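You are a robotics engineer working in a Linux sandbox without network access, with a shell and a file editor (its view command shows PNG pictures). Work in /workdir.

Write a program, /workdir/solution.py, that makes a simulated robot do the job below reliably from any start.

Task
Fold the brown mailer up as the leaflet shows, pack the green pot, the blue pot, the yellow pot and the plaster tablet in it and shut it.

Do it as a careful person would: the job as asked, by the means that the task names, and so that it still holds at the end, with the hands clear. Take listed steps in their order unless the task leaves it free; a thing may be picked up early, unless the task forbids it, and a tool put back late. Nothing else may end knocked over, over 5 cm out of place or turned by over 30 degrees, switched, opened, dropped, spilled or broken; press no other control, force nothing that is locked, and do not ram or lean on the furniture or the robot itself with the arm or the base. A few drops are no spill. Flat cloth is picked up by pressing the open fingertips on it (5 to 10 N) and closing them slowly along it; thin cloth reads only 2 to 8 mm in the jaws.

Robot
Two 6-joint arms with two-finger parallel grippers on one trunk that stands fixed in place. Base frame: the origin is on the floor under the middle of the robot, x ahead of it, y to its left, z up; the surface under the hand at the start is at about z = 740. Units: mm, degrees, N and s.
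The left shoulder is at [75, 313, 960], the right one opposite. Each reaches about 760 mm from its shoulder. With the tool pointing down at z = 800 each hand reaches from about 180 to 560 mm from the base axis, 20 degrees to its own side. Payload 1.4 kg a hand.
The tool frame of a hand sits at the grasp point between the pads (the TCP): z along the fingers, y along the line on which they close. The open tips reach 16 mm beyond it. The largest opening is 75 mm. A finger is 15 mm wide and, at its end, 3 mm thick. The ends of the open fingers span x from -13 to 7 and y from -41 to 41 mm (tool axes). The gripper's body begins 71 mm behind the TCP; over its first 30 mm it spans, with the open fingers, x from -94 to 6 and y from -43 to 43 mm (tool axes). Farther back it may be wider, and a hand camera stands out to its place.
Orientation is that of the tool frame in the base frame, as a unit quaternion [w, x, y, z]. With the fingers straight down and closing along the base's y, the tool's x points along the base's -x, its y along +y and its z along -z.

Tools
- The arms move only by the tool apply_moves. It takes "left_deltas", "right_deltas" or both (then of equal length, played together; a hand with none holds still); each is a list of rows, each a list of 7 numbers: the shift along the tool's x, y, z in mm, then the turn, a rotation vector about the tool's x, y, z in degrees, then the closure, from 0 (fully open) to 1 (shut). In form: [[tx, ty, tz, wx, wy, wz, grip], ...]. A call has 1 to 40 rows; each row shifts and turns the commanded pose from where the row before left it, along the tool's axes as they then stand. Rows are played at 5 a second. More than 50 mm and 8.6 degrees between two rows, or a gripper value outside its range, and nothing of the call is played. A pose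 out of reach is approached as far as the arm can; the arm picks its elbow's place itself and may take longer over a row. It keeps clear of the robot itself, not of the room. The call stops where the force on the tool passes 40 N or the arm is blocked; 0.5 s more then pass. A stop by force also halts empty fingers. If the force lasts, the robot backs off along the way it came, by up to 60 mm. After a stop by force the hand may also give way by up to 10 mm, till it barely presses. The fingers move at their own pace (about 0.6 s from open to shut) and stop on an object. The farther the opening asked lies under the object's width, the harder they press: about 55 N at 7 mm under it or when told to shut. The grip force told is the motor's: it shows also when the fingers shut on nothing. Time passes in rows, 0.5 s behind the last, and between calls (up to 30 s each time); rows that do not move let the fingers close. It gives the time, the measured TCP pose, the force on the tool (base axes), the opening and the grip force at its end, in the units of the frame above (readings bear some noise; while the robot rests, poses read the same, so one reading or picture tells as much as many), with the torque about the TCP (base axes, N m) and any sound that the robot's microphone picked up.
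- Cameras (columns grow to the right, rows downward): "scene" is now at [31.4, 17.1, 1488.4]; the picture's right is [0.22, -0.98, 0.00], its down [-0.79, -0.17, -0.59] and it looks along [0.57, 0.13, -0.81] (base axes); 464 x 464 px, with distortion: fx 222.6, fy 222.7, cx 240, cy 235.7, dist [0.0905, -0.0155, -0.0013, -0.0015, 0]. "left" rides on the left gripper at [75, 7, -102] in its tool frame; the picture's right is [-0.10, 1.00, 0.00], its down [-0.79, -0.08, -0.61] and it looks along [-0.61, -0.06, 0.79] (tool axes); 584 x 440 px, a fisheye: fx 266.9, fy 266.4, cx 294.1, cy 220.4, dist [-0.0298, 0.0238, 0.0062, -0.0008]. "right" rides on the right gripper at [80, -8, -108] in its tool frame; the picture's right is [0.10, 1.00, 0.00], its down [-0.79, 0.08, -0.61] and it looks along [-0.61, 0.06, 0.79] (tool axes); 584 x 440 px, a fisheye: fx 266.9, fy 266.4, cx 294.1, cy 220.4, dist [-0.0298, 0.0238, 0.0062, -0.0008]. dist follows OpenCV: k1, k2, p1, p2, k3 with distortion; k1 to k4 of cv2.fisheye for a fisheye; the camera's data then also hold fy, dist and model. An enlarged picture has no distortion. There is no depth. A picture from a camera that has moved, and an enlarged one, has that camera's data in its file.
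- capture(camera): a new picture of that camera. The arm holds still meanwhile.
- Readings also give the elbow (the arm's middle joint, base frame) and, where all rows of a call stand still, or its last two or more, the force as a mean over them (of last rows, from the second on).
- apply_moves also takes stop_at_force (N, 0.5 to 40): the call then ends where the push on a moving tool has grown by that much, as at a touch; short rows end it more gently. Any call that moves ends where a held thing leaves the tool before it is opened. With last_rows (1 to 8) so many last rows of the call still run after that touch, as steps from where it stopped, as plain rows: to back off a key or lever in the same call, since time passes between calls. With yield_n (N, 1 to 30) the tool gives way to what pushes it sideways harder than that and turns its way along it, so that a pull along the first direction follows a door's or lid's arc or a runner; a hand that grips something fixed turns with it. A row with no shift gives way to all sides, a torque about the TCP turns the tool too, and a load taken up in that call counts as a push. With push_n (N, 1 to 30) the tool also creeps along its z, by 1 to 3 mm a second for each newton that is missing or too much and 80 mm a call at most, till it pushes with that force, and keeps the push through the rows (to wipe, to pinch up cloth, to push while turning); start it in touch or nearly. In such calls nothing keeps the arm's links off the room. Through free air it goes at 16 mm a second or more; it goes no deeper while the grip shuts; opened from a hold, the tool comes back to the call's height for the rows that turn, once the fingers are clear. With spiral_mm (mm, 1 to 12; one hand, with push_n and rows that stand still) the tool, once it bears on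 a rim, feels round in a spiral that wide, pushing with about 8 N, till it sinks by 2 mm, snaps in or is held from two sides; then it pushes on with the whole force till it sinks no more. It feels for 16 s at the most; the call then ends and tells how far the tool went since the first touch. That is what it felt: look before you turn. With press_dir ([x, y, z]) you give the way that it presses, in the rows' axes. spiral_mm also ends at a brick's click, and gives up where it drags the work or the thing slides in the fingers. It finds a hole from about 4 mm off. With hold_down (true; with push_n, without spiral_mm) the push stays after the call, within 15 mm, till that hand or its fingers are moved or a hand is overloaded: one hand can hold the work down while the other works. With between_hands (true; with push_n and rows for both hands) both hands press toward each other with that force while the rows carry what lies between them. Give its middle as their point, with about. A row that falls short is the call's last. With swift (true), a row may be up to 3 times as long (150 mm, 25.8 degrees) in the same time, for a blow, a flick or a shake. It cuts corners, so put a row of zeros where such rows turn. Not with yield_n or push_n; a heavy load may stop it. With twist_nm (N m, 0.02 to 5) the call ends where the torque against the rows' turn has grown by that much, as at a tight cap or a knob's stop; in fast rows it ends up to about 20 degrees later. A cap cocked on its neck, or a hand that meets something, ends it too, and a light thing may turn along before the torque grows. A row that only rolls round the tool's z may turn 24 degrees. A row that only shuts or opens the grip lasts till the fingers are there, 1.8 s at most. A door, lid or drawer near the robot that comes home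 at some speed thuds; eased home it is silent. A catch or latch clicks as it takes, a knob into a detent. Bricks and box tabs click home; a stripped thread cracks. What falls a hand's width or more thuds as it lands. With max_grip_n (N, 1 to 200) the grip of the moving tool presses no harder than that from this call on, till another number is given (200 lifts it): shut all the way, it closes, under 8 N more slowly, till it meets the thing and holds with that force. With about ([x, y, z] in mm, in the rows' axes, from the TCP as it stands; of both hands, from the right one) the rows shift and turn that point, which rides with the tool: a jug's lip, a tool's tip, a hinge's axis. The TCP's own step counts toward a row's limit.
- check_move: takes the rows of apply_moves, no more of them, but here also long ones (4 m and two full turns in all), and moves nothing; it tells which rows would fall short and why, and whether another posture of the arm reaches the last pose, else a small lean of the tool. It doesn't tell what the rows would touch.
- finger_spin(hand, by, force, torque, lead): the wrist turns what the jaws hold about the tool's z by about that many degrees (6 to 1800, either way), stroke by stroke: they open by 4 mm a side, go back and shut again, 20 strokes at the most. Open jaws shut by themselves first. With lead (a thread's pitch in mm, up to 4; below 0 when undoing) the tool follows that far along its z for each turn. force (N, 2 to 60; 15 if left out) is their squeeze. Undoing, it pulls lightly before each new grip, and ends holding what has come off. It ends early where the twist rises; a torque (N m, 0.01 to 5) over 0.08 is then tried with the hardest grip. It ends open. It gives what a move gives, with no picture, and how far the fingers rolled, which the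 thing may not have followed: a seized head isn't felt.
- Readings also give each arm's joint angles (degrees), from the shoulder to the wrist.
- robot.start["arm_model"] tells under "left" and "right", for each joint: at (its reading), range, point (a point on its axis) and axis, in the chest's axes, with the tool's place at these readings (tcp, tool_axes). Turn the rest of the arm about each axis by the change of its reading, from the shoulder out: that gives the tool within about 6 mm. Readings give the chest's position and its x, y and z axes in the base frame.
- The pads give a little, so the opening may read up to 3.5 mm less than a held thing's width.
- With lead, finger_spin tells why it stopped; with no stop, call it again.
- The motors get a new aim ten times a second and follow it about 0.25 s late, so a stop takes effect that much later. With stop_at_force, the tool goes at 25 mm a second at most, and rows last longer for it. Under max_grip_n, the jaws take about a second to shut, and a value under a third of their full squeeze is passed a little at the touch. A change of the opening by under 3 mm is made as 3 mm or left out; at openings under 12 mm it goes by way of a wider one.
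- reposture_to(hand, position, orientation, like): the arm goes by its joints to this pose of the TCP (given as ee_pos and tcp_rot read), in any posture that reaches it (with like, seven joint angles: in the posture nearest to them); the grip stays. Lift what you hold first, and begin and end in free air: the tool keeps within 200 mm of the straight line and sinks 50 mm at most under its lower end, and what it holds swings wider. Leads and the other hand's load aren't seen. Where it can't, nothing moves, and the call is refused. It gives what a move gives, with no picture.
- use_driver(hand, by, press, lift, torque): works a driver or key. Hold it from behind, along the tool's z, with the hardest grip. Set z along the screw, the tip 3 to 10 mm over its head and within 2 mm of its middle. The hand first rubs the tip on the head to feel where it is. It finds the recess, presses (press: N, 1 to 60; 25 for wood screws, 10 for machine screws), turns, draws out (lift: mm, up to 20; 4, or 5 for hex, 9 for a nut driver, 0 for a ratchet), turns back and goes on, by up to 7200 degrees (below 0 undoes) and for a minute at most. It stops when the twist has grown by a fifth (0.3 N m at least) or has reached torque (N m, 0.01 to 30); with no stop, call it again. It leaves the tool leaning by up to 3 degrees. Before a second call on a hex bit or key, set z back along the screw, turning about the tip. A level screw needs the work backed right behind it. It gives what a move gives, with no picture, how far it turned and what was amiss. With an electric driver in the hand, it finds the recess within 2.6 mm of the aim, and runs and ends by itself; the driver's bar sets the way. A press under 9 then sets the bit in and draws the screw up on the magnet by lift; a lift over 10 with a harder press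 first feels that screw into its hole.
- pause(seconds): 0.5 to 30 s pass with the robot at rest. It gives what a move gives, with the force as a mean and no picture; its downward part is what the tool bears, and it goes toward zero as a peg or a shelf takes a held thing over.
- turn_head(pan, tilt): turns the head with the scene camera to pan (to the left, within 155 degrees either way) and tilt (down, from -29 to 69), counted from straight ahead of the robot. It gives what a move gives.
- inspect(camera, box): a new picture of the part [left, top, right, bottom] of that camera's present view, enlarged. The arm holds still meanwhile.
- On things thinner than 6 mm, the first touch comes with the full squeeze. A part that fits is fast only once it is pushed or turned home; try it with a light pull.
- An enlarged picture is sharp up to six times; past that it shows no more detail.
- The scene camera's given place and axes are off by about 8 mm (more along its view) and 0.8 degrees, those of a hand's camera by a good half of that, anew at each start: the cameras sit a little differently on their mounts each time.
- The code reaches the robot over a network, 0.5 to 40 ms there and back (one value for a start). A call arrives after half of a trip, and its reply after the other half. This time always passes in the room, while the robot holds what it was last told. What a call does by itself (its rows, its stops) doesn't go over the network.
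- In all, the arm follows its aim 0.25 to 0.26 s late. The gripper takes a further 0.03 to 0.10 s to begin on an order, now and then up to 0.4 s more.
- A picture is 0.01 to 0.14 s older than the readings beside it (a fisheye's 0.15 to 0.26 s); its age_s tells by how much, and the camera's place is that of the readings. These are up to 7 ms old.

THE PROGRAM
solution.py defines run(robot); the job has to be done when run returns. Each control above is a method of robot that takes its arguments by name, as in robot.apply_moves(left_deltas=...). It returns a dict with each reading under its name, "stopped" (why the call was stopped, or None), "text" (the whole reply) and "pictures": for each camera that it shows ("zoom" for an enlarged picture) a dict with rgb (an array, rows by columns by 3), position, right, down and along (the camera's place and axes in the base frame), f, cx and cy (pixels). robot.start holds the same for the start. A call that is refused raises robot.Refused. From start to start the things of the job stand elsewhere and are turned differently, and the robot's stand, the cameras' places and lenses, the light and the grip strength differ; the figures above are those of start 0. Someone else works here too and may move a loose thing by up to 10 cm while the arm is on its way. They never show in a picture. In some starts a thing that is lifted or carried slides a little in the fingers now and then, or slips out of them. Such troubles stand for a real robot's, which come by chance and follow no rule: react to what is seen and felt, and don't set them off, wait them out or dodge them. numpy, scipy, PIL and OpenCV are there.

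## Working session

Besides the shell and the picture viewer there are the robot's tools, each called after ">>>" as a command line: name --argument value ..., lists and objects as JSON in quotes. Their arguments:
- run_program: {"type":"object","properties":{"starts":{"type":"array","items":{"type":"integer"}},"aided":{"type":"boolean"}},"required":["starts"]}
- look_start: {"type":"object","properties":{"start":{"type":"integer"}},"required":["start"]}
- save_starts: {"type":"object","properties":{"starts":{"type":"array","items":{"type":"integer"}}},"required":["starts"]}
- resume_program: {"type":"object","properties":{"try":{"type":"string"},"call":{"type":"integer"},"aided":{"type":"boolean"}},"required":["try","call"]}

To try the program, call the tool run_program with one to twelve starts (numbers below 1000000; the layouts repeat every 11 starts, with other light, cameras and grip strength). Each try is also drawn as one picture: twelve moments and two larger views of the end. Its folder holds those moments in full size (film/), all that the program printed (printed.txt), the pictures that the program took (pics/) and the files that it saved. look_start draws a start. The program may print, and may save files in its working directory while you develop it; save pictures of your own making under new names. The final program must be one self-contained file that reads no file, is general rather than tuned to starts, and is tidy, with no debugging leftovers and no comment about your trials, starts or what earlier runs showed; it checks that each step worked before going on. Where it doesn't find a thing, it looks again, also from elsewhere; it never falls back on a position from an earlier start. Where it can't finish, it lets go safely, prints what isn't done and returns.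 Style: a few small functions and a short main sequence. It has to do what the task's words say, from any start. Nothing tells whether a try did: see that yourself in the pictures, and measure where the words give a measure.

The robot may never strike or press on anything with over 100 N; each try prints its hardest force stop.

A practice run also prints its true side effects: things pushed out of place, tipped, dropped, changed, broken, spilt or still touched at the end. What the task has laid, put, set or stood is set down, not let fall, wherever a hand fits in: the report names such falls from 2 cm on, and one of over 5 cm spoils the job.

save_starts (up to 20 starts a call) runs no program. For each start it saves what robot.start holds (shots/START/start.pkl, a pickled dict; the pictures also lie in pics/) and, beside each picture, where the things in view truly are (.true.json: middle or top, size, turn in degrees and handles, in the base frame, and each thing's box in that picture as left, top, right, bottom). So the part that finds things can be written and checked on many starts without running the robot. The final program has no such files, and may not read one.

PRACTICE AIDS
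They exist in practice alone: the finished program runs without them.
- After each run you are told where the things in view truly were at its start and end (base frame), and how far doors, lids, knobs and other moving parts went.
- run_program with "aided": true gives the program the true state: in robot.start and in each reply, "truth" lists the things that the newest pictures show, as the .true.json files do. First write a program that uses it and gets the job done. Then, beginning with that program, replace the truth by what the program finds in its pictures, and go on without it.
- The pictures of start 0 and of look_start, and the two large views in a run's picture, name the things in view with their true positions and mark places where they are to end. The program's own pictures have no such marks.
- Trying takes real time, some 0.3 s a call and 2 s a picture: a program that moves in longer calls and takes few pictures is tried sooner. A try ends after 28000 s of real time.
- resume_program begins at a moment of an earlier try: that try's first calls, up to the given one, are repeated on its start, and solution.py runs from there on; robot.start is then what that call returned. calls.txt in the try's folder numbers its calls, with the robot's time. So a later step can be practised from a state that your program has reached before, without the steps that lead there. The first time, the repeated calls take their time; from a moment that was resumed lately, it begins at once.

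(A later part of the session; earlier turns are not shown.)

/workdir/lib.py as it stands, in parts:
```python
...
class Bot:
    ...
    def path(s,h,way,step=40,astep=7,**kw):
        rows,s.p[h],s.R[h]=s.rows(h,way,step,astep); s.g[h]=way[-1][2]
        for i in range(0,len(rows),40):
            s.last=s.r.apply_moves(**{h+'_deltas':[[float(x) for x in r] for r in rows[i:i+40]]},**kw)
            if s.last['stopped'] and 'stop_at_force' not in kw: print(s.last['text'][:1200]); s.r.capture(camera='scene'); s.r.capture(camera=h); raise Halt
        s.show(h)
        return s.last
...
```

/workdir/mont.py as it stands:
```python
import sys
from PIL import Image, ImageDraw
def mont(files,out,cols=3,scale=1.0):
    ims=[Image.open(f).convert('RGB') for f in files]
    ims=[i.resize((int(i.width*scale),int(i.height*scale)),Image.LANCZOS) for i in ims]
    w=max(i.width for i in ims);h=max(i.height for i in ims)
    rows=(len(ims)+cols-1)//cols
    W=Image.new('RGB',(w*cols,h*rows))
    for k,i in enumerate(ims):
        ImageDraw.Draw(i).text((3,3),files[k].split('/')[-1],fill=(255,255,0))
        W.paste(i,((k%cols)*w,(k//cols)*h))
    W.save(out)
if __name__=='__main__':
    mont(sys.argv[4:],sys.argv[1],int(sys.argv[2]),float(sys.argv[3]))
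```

View /workdir/m.png

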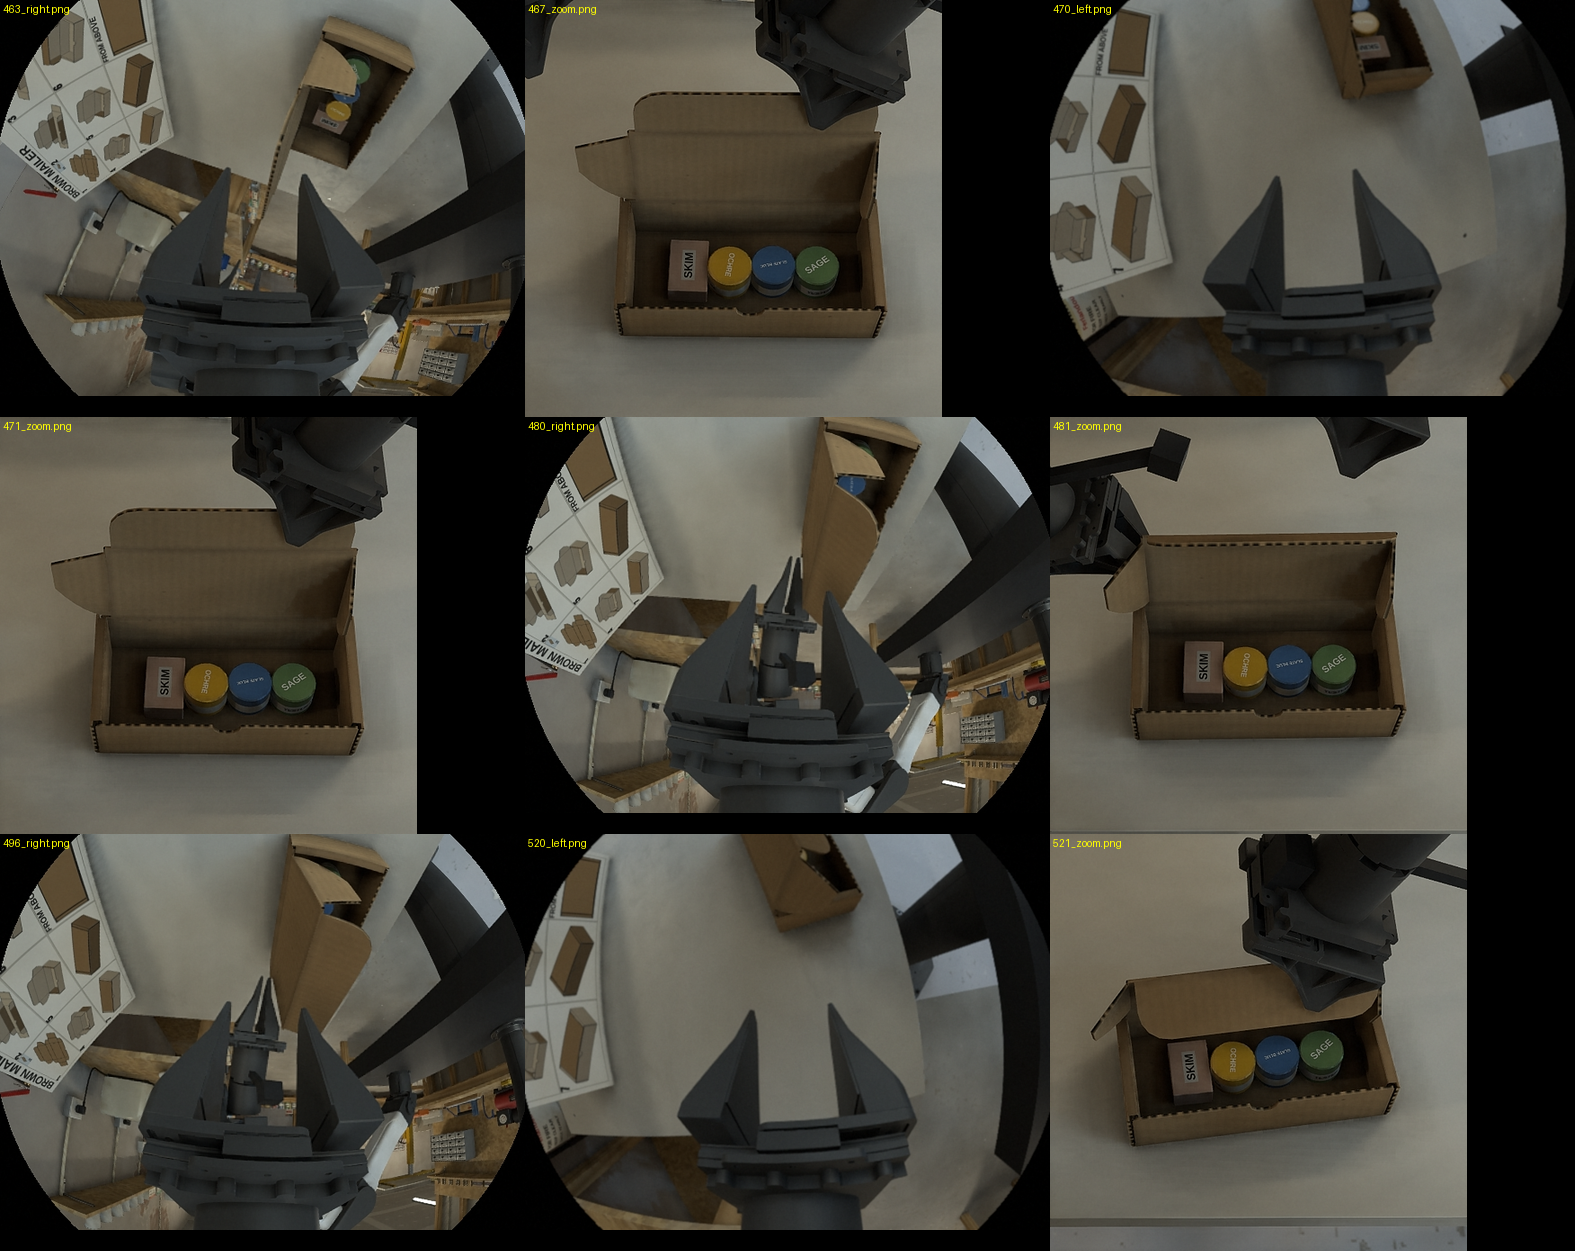

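```bash
cd /workdir && ls runs/108_start120; sed -n 1,3p runs/108_start120/calls.txt | cut -c1-300; awk 'NR>=465 && NR<=484' runs/108_start120/calls.txt | cut -c1-260; cat runs/108_start120/printed.txt | head -20; P=runs/108_start119/pics; Q=runs/108_start120/pics; ls $Q | grep png | awk -F_ '$1>=555 && $1<=620' | tr '\n' ' '; python3 mont.py m.png 3 0.9 $P/387_left.png $P/388_zoom.png $P/398_zoom.png $P/482_zoom.png $P/493_zoom.png $P/525_zoom.png $Q/568_zoom.png $Q/578_zoom.png $Q/612_zoom.png
```

```text
calls.txt
film
film.png
pics
printed.txt
solution.py
1 1.1 s turn_head
2 4.2 s apply_moves
3 7.2 s apply_moves
465 743.6 s inspect
466 744.8 s apply_moves
467 745.1 s capture
468 745.2 s inspect
469 746.3 s apply_moves
470 746.6 s capture
471 746.7 s inspect
472 750.5 s apply_moves
473 750.8 s capture
474 750.9 s inspect
475 752.9 s reposture_to
476 753.6 s reposture_to
477 754.4 s reposture_to
478 757.0 s apply_moves
479 761.2 s apply_moves
480 761.9 s reposture_to
481 764.7 s apply_moves
482 771.9 s apply_moves
483 771.9 s inspect
484 778.2 s apply_moves
shutting the lid: the left wing does not stand right
shutting the lid: the lid is not shut
shutting the lid: the arms were in each other's way
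letting go: the arms were in each other's way
shutting the lid: the arms were in each other's way
letting go: the arms were in each other's way
Not done: shutting the lid
557_zoom.png 558_zoom.png 560_right.png 561_zoom.png 564_zoom.png 567_left.png 568_zoom.png 577_right.png 578_zoom.png 595_right.png 596_zoom.png 605_right.png 606_zoom.png 608_right.png 609_zoom.png 611_left.png 612_zoom.png 614_left.png 615_zoom.png 619_right.png 620_zoom.png 
```

View /workdir/m.png

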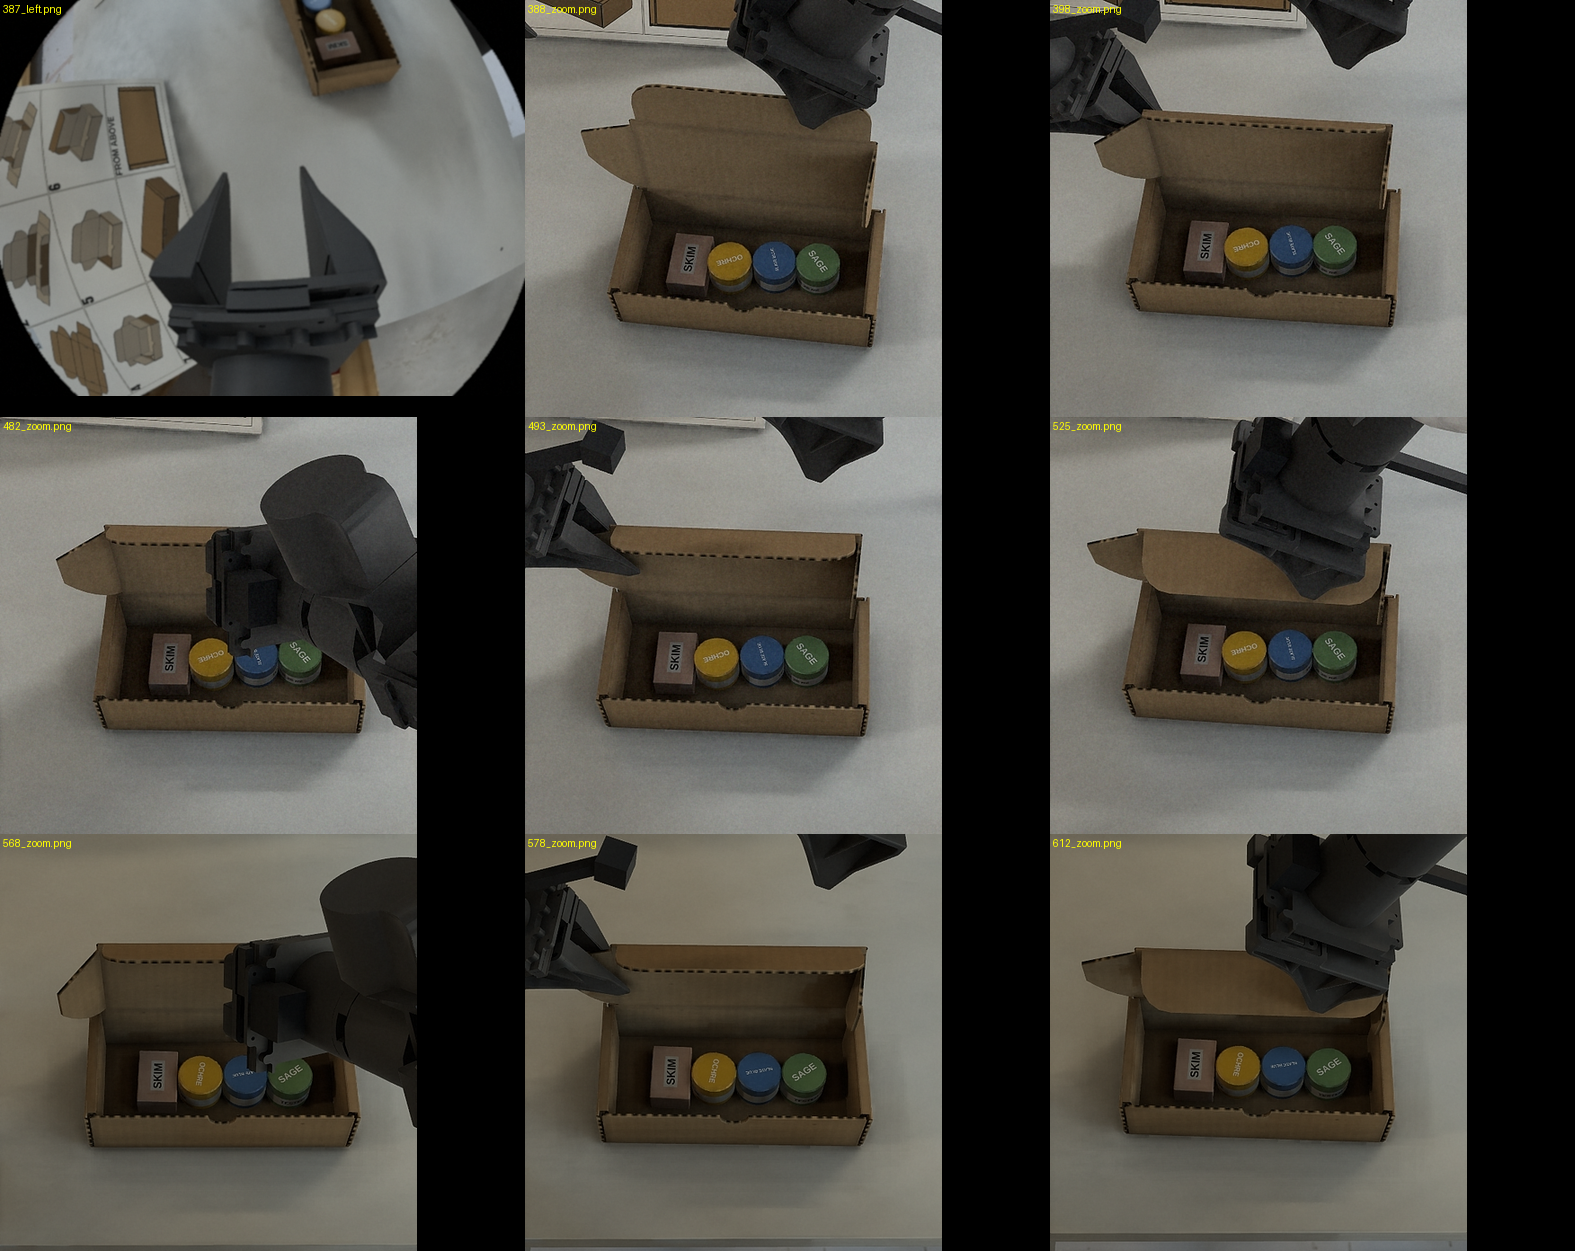

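```bash
cd /workdir && cat src/f_move.py
```

```text
from e_find import *

# ---------------------------------------------------------------- moving

class Trouble(Exception):
    """A step did not go as it should."""


def require(good, complaint):
    if not good:
        raise Trouble(complaint)


Aim = namedtuple('Aim', 'pose width tip force')
NONE = np.zeros(3)
OPEN = 75
MOST_GIVE = 8.4                   # degrees; a joint that ends a call farther from its command counts as blocked
SHOULDERS = 150, 880              # x and z of the front lower edge of the plate that bears the arms


def tool(z, x):
    """The tool's axes from the way the fingers point and the side that the camera is on."""
    x = unit(x - z * (x @ z))
    return np.array([x, np.cross(z, x), z]).T


def shifted(aim, shift):
    return aim._replace(pose=Pose(shift) @ aim.pose)


def fingertip(pose, width, finger):
    """The tip of the finger on a given side, or the middle between the two, in the tool's frame."""
    return vec(1, np.sign(pose[:, 1] @ finger) * width / 2, 16)


class Hand(Arm):
    """An arm in motion. Places on the mailer are written for the right hand; the left one mirrors them."""

    def __init__(self, rig, h):
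        super().__init__(rig.reply, h)
        self.rig, self.h, self.mirror = rig, h, vec(SIGN[h], 1, 1)
        self.aim, self.sense = None, np.zeros(6)
        self.restart()

    def restart(self):
        self.command, self.goal = reading_pose(self.rig.reply, self.h), self.joints()

    def slacken(self):
        """Makes the measured pose the commanded one."""
        self.restart()
        x, y, z, w = map(float, Rotation.from_matrix(self.command.Q).as_quat())
        with suppress(self.rig.robot.Refused):
            self.rig.note(self.rig.robot.reposture_to(hand=self.h, position=self.command.p.tolist(), orientation=[w, x, y, z],
                                                      like=self.rig.reply[self.h + '_joint angles']))

    def joints(self):
        return vec(self.rig.reply[self.h + '_joint angles'])[JOINTS] + self.error

    def pose(self):
        return self.forward(self.joints())[0]

    def width(self):
        return self.rig.reply[self.h + '_grip_width']

    def at(self, p, Q, width, force=NONE, finger=NONE, frame=None):
        """The aim that puts the fingertips at a place of the mailer's frame and pushes there with a force."""
        frame = frame or self.rig.mailer.pose
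        Q = frame.Q @ (self.mirror[:, None] * Q * (1, SIGN[self.h], 1))
        tip = fingertip(Q, width, frame.Q @ (self.mirror * finger))
        return Aim(Pose(frame(self.mirror * p) - Q @ tip, Q), width, tip, frame.Q @ (self.mirror * force))

    def tip(self, frame=None):
        """Where the fingertip of the last aim is, in the mailer's frame."""
        return self.mirror * (frame or self.rig.mailer.pose).inv()(self.pose()(self.aim.tip))

    def upright(self, p, lean, width):
        """The aim over a place in the room, leaning away from the shoulder."""
        away = heading(bearing(p - self.points[0]))
        Q = tool(turn(np.cross(away, Z) * lean) @ -Z, -away)
        return Aim(Pose(p - Q @ (1, 0, 16), Q), width, vec(1, 0, 16), NONE)

    def lean_to_reach(self, p):
        return max(0, (np.linalg.norm((p - self.points[0])[:2]) - 455) / 4.4)

    def facing(self, aim):
        return vec(bearing(aim.pose.p - self.points[0]), 30, 90, 45, 90, 0)

    def reaches(self, aim, elbow=15):
        """Whether the aim is in reach, with some room to spare, the elbow bent and the hand clear of the shoulders."""
        q, miss = self.inverse(aim.pose, self.facing(aim))
        hand = hand_spheres(aim.pose, aim.width)
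        gap = np.hypot(np.maximum(0, hand[:, 0] - SHOULDERS[0]), np.maximum(0, SHOULDERS[1] - hand[:, 2])) - hand[:, 3]
        return miss < 1 and q[2] > elbow and (np.abs(q[:, None] - self.limits) > 7).all() and gap.min() > 28

    def solve(self, near, aim, leeway=10):
        q, miss = self.inverse(aim.pose, near)
        require(miss < leeway, 'a place is out of reach')
        return q

    def target(self, aim, q, last):
        """The pose to command so that the soft joints come to rest at q, pushing as aimed."""
        _, points, axes = self.forward(q)
        self.sense = np.where(np.abs(q - self.goal) > .15, np.sign(q - self.goal), self.sense)
        give = np.degrees(np.cross(axes, aim.pose(aim.tip) - points) @ aim.force / 1000 / SPRING)
        self.aim, self.goal = aim, q
        q = q - self.error + give / max(1, last * np.abs(give).max() / MOST_GIVE) + FRICTION * self.sense
        return self.forward(np.clip(q, *(self.limits + (.7, -.7)).T))[0]

    def rows_to(self, pose, step):
        return int(max(np.linalg.norm(pose.p - self.command.p) / step, np.linalg.norm(pose.minus(self.command)[3:]) / 8)) + 1

    def rows(self, pose, width, n):
        Q, shift = self.command.Q, (pose.p - self.command.p) / n
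        spin = rotvec(Q.T @ pose.Q) / n
        self.command = pose
        return [[*map(float, np.r_[shift @ Q @ turn(spin * i), spin, np.clip(1 - width / OPEN, 0, 1)])] for i in range(n)]

    def go(self, *aims, step=15, **options):
        """Through the aims, in straight lines."""
        self.rig.move({self: aims}, step, **options)

    def lag(self):
        """How far the fingertip is short of its aim."""
        return self.aim.pose(self.aim.tip) - self.pose()(self.aim.tip)

    def insist(self, *aims, beyond=NONE, step=12):
        """Through the aims one by one, aiming as far beyond each as the soft arm was short of the last. Gives that shift."""
        for aim in aims:
            self.go(shifted(aim, beyond), step=step)
            beyond = .2 * beyond + .8 * self.lag()
            beyond *= min(1, 30 / np.linalg.norm(beyond))
        return beyond

    def swing(self, q, width):
        """Aims that lead to a posture with all joints turning evenly, but high enough to clear the mailer and the things."""
        postures, card, floor = np.linspace(self.goal, q, int(np.abs(q - self.goal).max() / 5.5) + 2), self.rig.mailer.points(), TABLE + 110
        poses = [self.forward(a)[0] for a in postures]
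        for a, pose in zip(postures, poses):
            spheres = self.spheres(a, max(width, self.width()))
            for rise in range(0, 160, 20):
                if (cdist(spheres[:, :3] + rise * Z, card).min(1) > spheres[:, 3] + 18).all():
                    break
                floor = max(floor, pose.p[2] + rise + 20)
        return [Aim(Pose(max(0, floor - pose.p[2]) * Z) @ pose, width, vec(1, 0, 16), NONE) for pose in poses]

    def within_reach(self, aim):
        """The aim, with the wrist leaning towards the shoulder as far as it takes to reach it."""
        tip = aim.pose(aim.tip)
        axis = np.cross(heading(bearing(tip - self.points[0])), Z)
        leaning = (aim._replace(pose=aim.pose.moved(np.r_[NONE, lean * axis], tip)) for lean in range(0, 31, 5))
        return next(filter(self.reaches, leaning), aim)

    def travel(self, aim):
        aim = self.within_reach(aim)
        self.go(*self.swing(self.solve(self.facing(aim), aim), aim.width), aim, step=48, leeway=150)
        if np.linalg.norm(self.lag()) > 15:
            self.slacken()
            self.go(aim)

    def let_go(self, width, back=60, then=NONE):
        """Opens where it is, draws back along the fingers, and goes on by a shift in the mailer's frame."""
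        pose, tip = Pose(self.pose().p, self.aim.pose.Q), self.aim.tip
        drawn = pose @ Pose((0, 0, -back))
        aims = [Aim(pose, self.aim.width, tip, NONE), *(Aim(p, width, tip, NONE) for p in (pose, pose, drawn))]
        away = self.within_reach(shifted(aims[-1], self.rig.mailer.pose.Q @ (self.mirror * then)))
        self.go(*aims, away, step=22, leeway=150, max_grip_n=200)

    def home(self):
        aim = self.upright(vec(290, -400 * SIGN[self.h], TABLE + 200), 0, OPEN)
        if np.abs(self.command.minus(aim.pose)).max() > 20:
            self.travel(aim)

    def withdraw(self, back=80):
        """Leaves whatever it touches, along the fingers and upwards, and goes home."""
        self.slacken()
        self.aim = Aim(self.pose(), self.width(), vec(1, 0, 16), NONE)
        if self.pose().p[2] < TABLE + 205:
            self.let_go(min(OPEN, self.width() + 24), back, vec(0, 40 - back / 2, 120 - back))
        self.home()


class Rig:
    """The robot, and what it knows of the mailer."""

    def __init__(self, robot):
        self.robot, self.reply, self.clicks, self.tries = robot, robot.start, 0, 0
        self.hands = {h: Hand(self, h) for h in (L, R)}
        self.head, self.lens = Pose(), robot.start['pictures']['scene']
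        self.mailer, self.holder, self.load, self.table, self.lid_bent = Mailer(Pose()), None, None, None, False

    def note(self, reply):
        self.reply = reply
        self.clicks += 'click' in str(reply.get('heard'))

    def move(self, ways, step=15, slow=1, leeway=10, again=6, **options):
        """Takes one hand or both through their aims, by so many mm a row at most and so many rows an aim at least."""
        rows, ends = {hand.h + '_deltas': [] for hand in ways}, [0]
        postures = [list(accumulate(aims, partial(hand.solve, leeway=leeway), initial=hand.goal))[1:] for hand, aims in ways.items()]
        for aims, qs in zip(zip(*ways.values()), zip(*postures)):
            poses = [hand.target(aim, q, aim is ways[hand][-1]) for hand, aim, q in zip(ways, aims, qs)]
            n = max(slow, *(hand.rows_to(pose, step) for hand, pose in zip(ways, poses)))
            ends.append(ends[-1] + n)
            for hand, aim, pose in zip(ways, aims, poses):
                rows[hand.h + '_deltas'] += hand.rows(pose, aim.width, n)
        for i in range(0, ends[-1], 40):
            self.note(self.robot.apply_moves(**{k: r[i:i + 40] for k, r in rows.items()}, **options))
            stop = self.reply['stopped'] or any('out of reach' in k for k in self.reply) and 'the arms were in each other\'s way'
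            if stop:
                for hand in self.hands.values() if self.reply['stopped'] else ways:
                    hand.restart() if self.reply['stopped'] else hand.slacken()
                # Springy card that gives way between wide jaws is taken for a thing that was lost.
                row = re.search(r'row (\d+) \((left|right).*left the tool', stop)
                require(row and again and not self.load and self.hands[row[2]].width() > 1, stop)
                for hand in self.hands.values():
                    if hand not in ways and hand.aim:
                        hand.go(hand.aim, leeway=150, again=0)
                done, wider = np.searchsorted(ends[1:], i + int(row[1])), 3 * (again < 5)
                rest = {hand: [aim._replace(width=aim.width + wider * (aim.width > 12)) for aim in aims[done:]] for hand, aims in ways.items()}
                return self.move(rest, step, slow, leeway, again - 1, **options)

    def wait(self, seconds):
        self.note(self.robot.pause(seconds=seconds))

    def view(self, picture, pose):
        spheres = np.vstack([hand.spheres(hand.joints(), hand.width()) for hand in self.hands.values()])
        return View(picture, pose, spheres[np.linalg.norm(spheres[:, :3] - pose.p, axis=1) > spheres[:, 3] + 8])

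    def from_hand(self, hand):
        time.sleep(.3)
        picture = self.robot.capture(camera=hand.h)['pictures'][hand.h]
        hand.seen_from = hand.inverse(camera_pose(picture) @ hand.told_mount.inv(), hand.joints() - hand.error)[0]
        return self.view(picture, hand.forward(hand.seen_from + hand.error)[0] @ hand.mount)

    def from_head(self, points=None):
        """The scene camera's view, or the part of it that holds the points, enlarged."""
        if points is None:
            picture = self.lens = self.robot.capture(camera='scene')['pictures']['scene']
        else:
            size = np.array(self.lens['rgb'].shape[1::-1])
            uv = project(self.lens, camera_pose(self.lens) @ self.head, points)
            half = np.clip((np.ptp(uv, axis=0) / size).max() / 2, 1 / 12, .5) * size
            middle = np.clip((uv.min(0) + uv.max(0)) / 2, half, size - half)
            picture = self.robot.inspect(camera='scene', box=[*map(float, np.r_[middle - half, middle + half])])['pictures']['zoom']
        return self.view(picture, camera_pose(picture) @ self.head)

    def look(self, hand=None, expect=None, doubt=None):
        """Finds the mailer anew. expect: hinges' likely angles; doubt: hinges' ranges to search."""
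        def settled(start):
            corners = start.pose(np.vstack(start.solids()))
            return settle([*views, self.from_head(corners + 45 * unit(corners - corners.mean(0)))], start, doubt or {})

        expected, views = self.mailer.folded(expect or {}), [self.from_hand(hand)] if hand else []
        mailer, quality = settled(expected)
        for enough, spread in ((.5, 50), (.3, 180)):
            if quality < enough:
                rough = find_mailer(self.from_head(), expected, expected.pose.p, 200, yaw_of(expected.pose) + np.arange(-spread, spread + 1, 5))
                mailer, quality = max((mailer, quality), settled(rough), key=lambda r: r[1])
        require(quality > .3, 'the mailer is not to be made out')
        self.mailer = mailer
        return mailer.angles
```

```bash
cd /workdir && P=runs/108_start116/pics; ls $P | grep png | awk -F_ '$1>=385 && $1<=470' | tr '\n' ' '; cat runs/108_start116/printed.txt; python3 mont.py m.png 4 0.7 $(ls $P/*.png | awk -F/ '{split($4,a,"_"); if (a[1]>=407 && a[1]<=457) print}' | head -24)
```

```text
391_right.png 392_zoom.png 400_right.png 401_zoom.png 403_right.png 404_zoom.png 407_left.png 408_zoom.png 410_left.png 411_zoom.png 415_right.png 416_zoom.png 418_right.png 419_zoom.png 421_right.png 422_zoom.png 424_right.png 425_zoom.png 429_right.png 430_zoom.png 432_right.png 433_zoom.png 441_right.png 442_zoom.png 450_right.png 451_zoom.png 452_scene.png 453_zoom.png 455_right.png 456_zoom.png 457_right.png 463_zoom.png 465_left.png 466_zoom.png 469_right.png 470_zoom.png shutting the lid: the lid is not shut
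shutting the lid: a place is out of reach
shutting the lid: a place is out of reach
shutting the lid: a place is out of reach
Not done: shutting the lid
```

View /workdir/m.png

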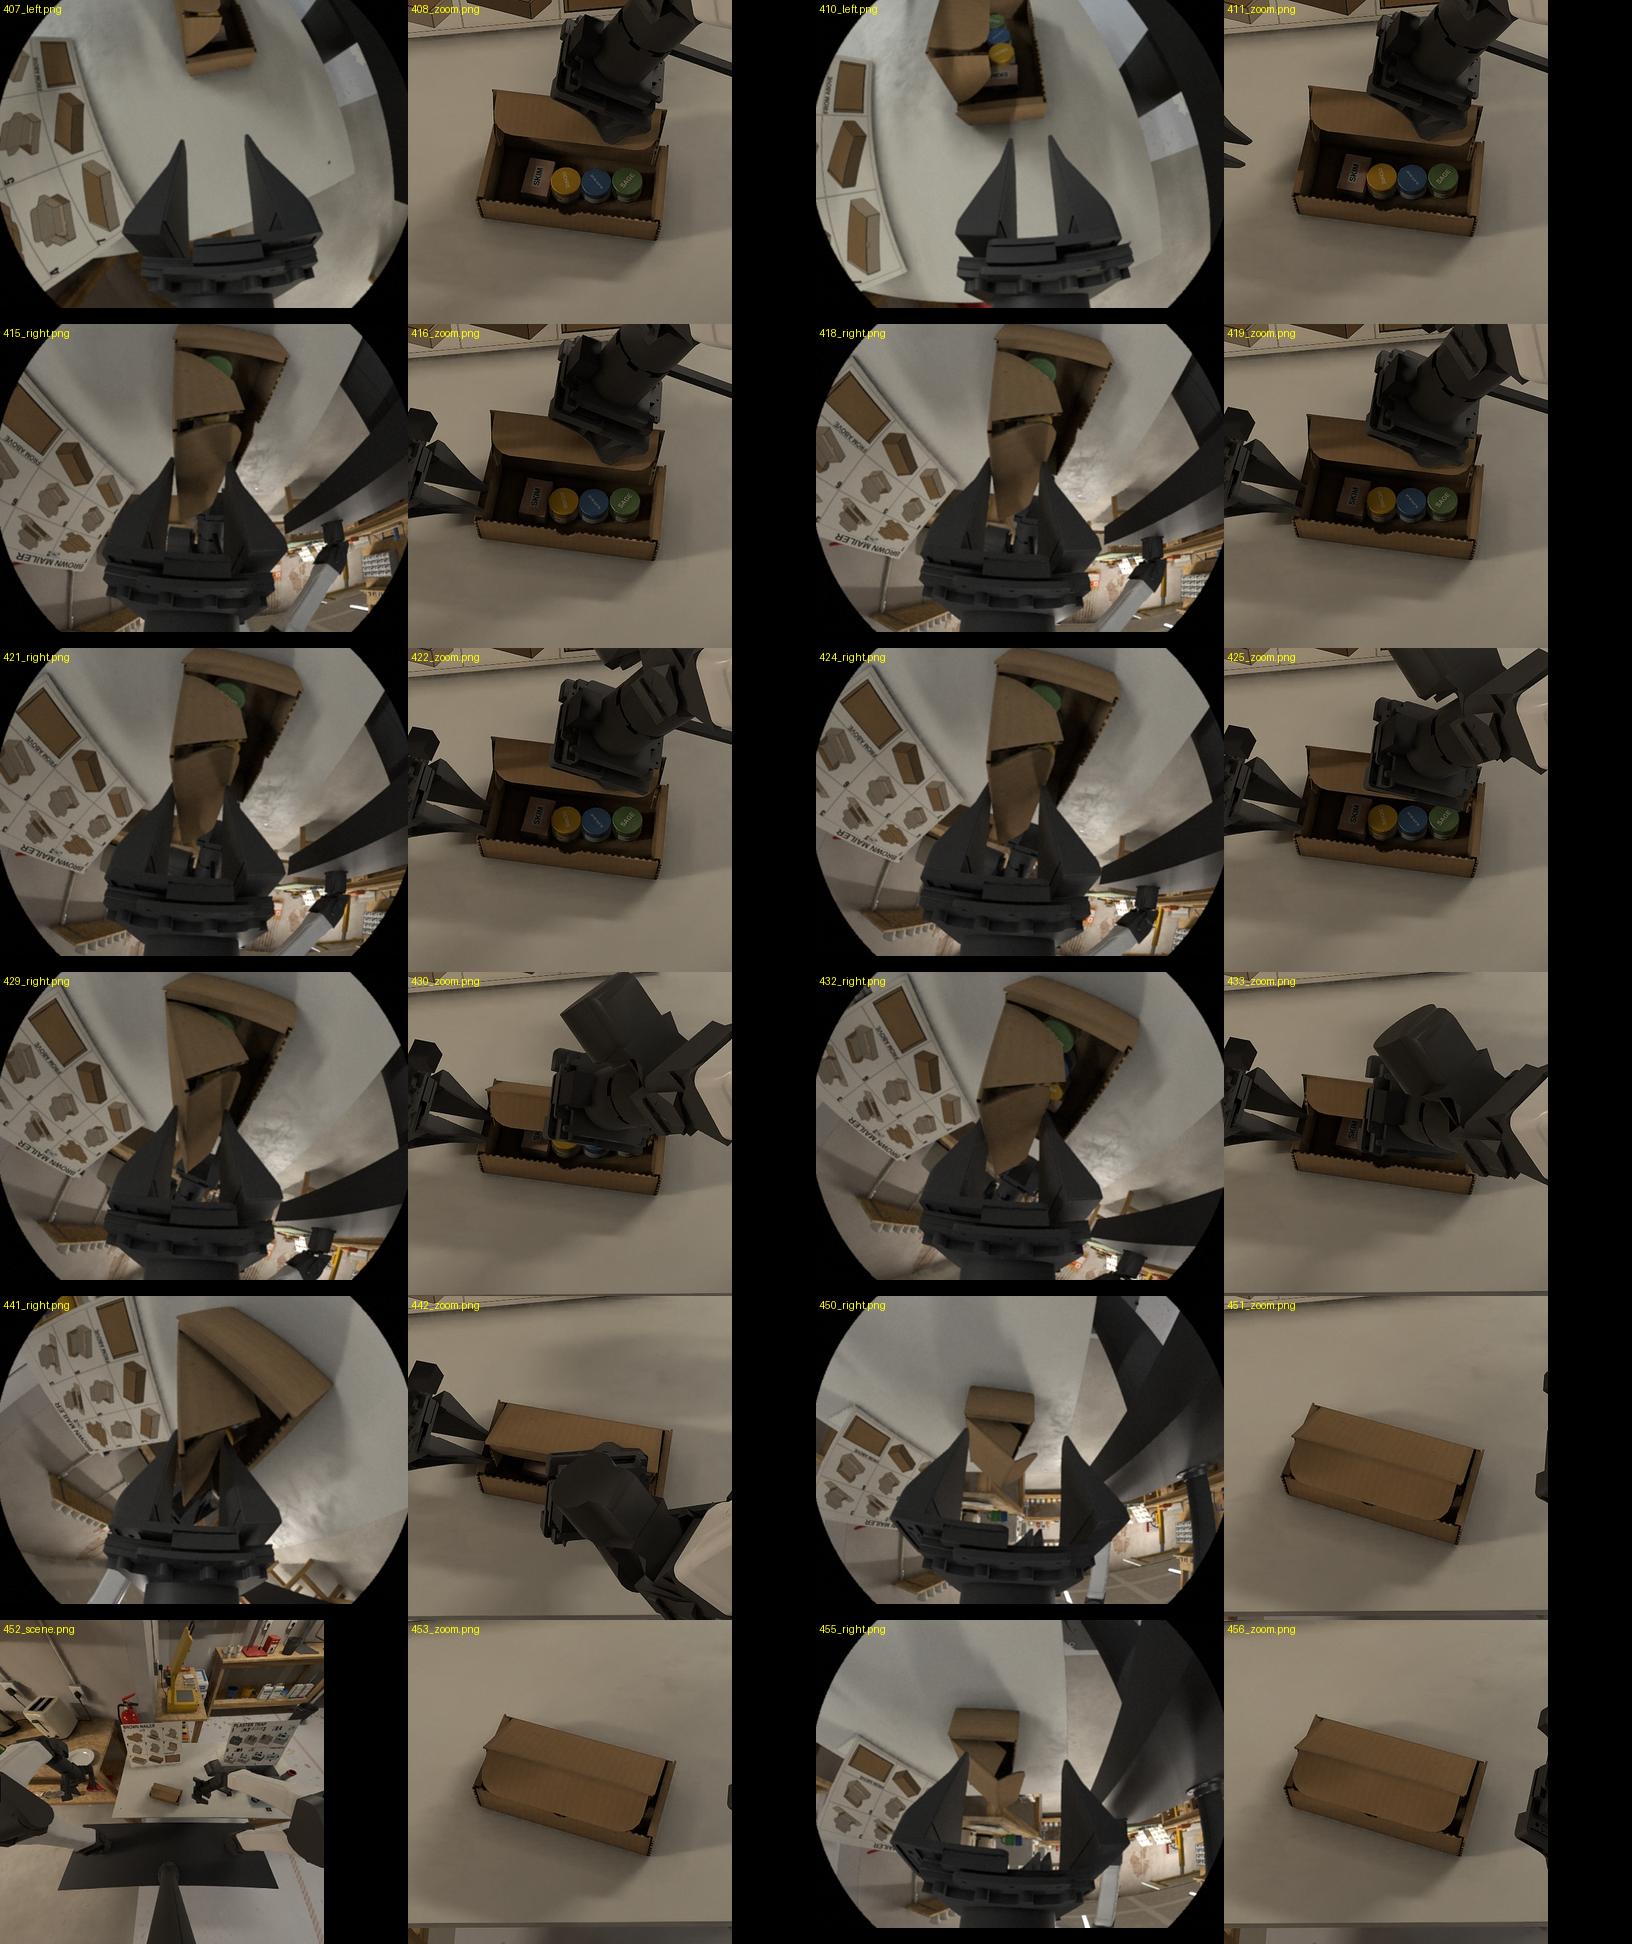

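```bash
cd /workdir && cat > t49.py <<'E'
import glob,os,sys
from mont import mont
out=[]
for s in sys.argv[2:]:
    fs=sorted(glob.glob(f'runs/{s}/pics/*_right.png'))
    idx=[int(os.path.basename(f)[:3]) for f in fs]
    out.append((s,idx[-12:]))
    print(s,idx[-12:])
E
python3 t49.py x 108_start110 108_start111 108_start112 108_start113 108_start114 108_start115 108_start117 108_start118
```

```text
108_start110 [409, 412, 423, 426, 429, 432, 435, 438, 446, 456, 459, 461]
108_start111 [418, 421, 433, 436, 439, 442, 445, 448, 454, 464, 467, 469]
108_start112 [403, 406, 418, 421, 424, 427, 430, 433, 444, 453, 456, 458]
108_start113 [642, 651, 662, 665, 669, 672, 675, 678, 686, 695, 698, 700]
108_start114 [429, 432, 443, 446, 449, 453, 456, 459, 469, 479, 482, 484]
108_start115 [418, 421, 432, 435, 439, 442, 445, 448, 456, 466, 469, 471]
108_start117 [500, 503, 515, 518, 521, 524, 527, 530, 536, 546, 549, 551]
108_start118 [446, 449, 460, 463, 466, 469, 474, 477, 488, 497, 500, 502]
```

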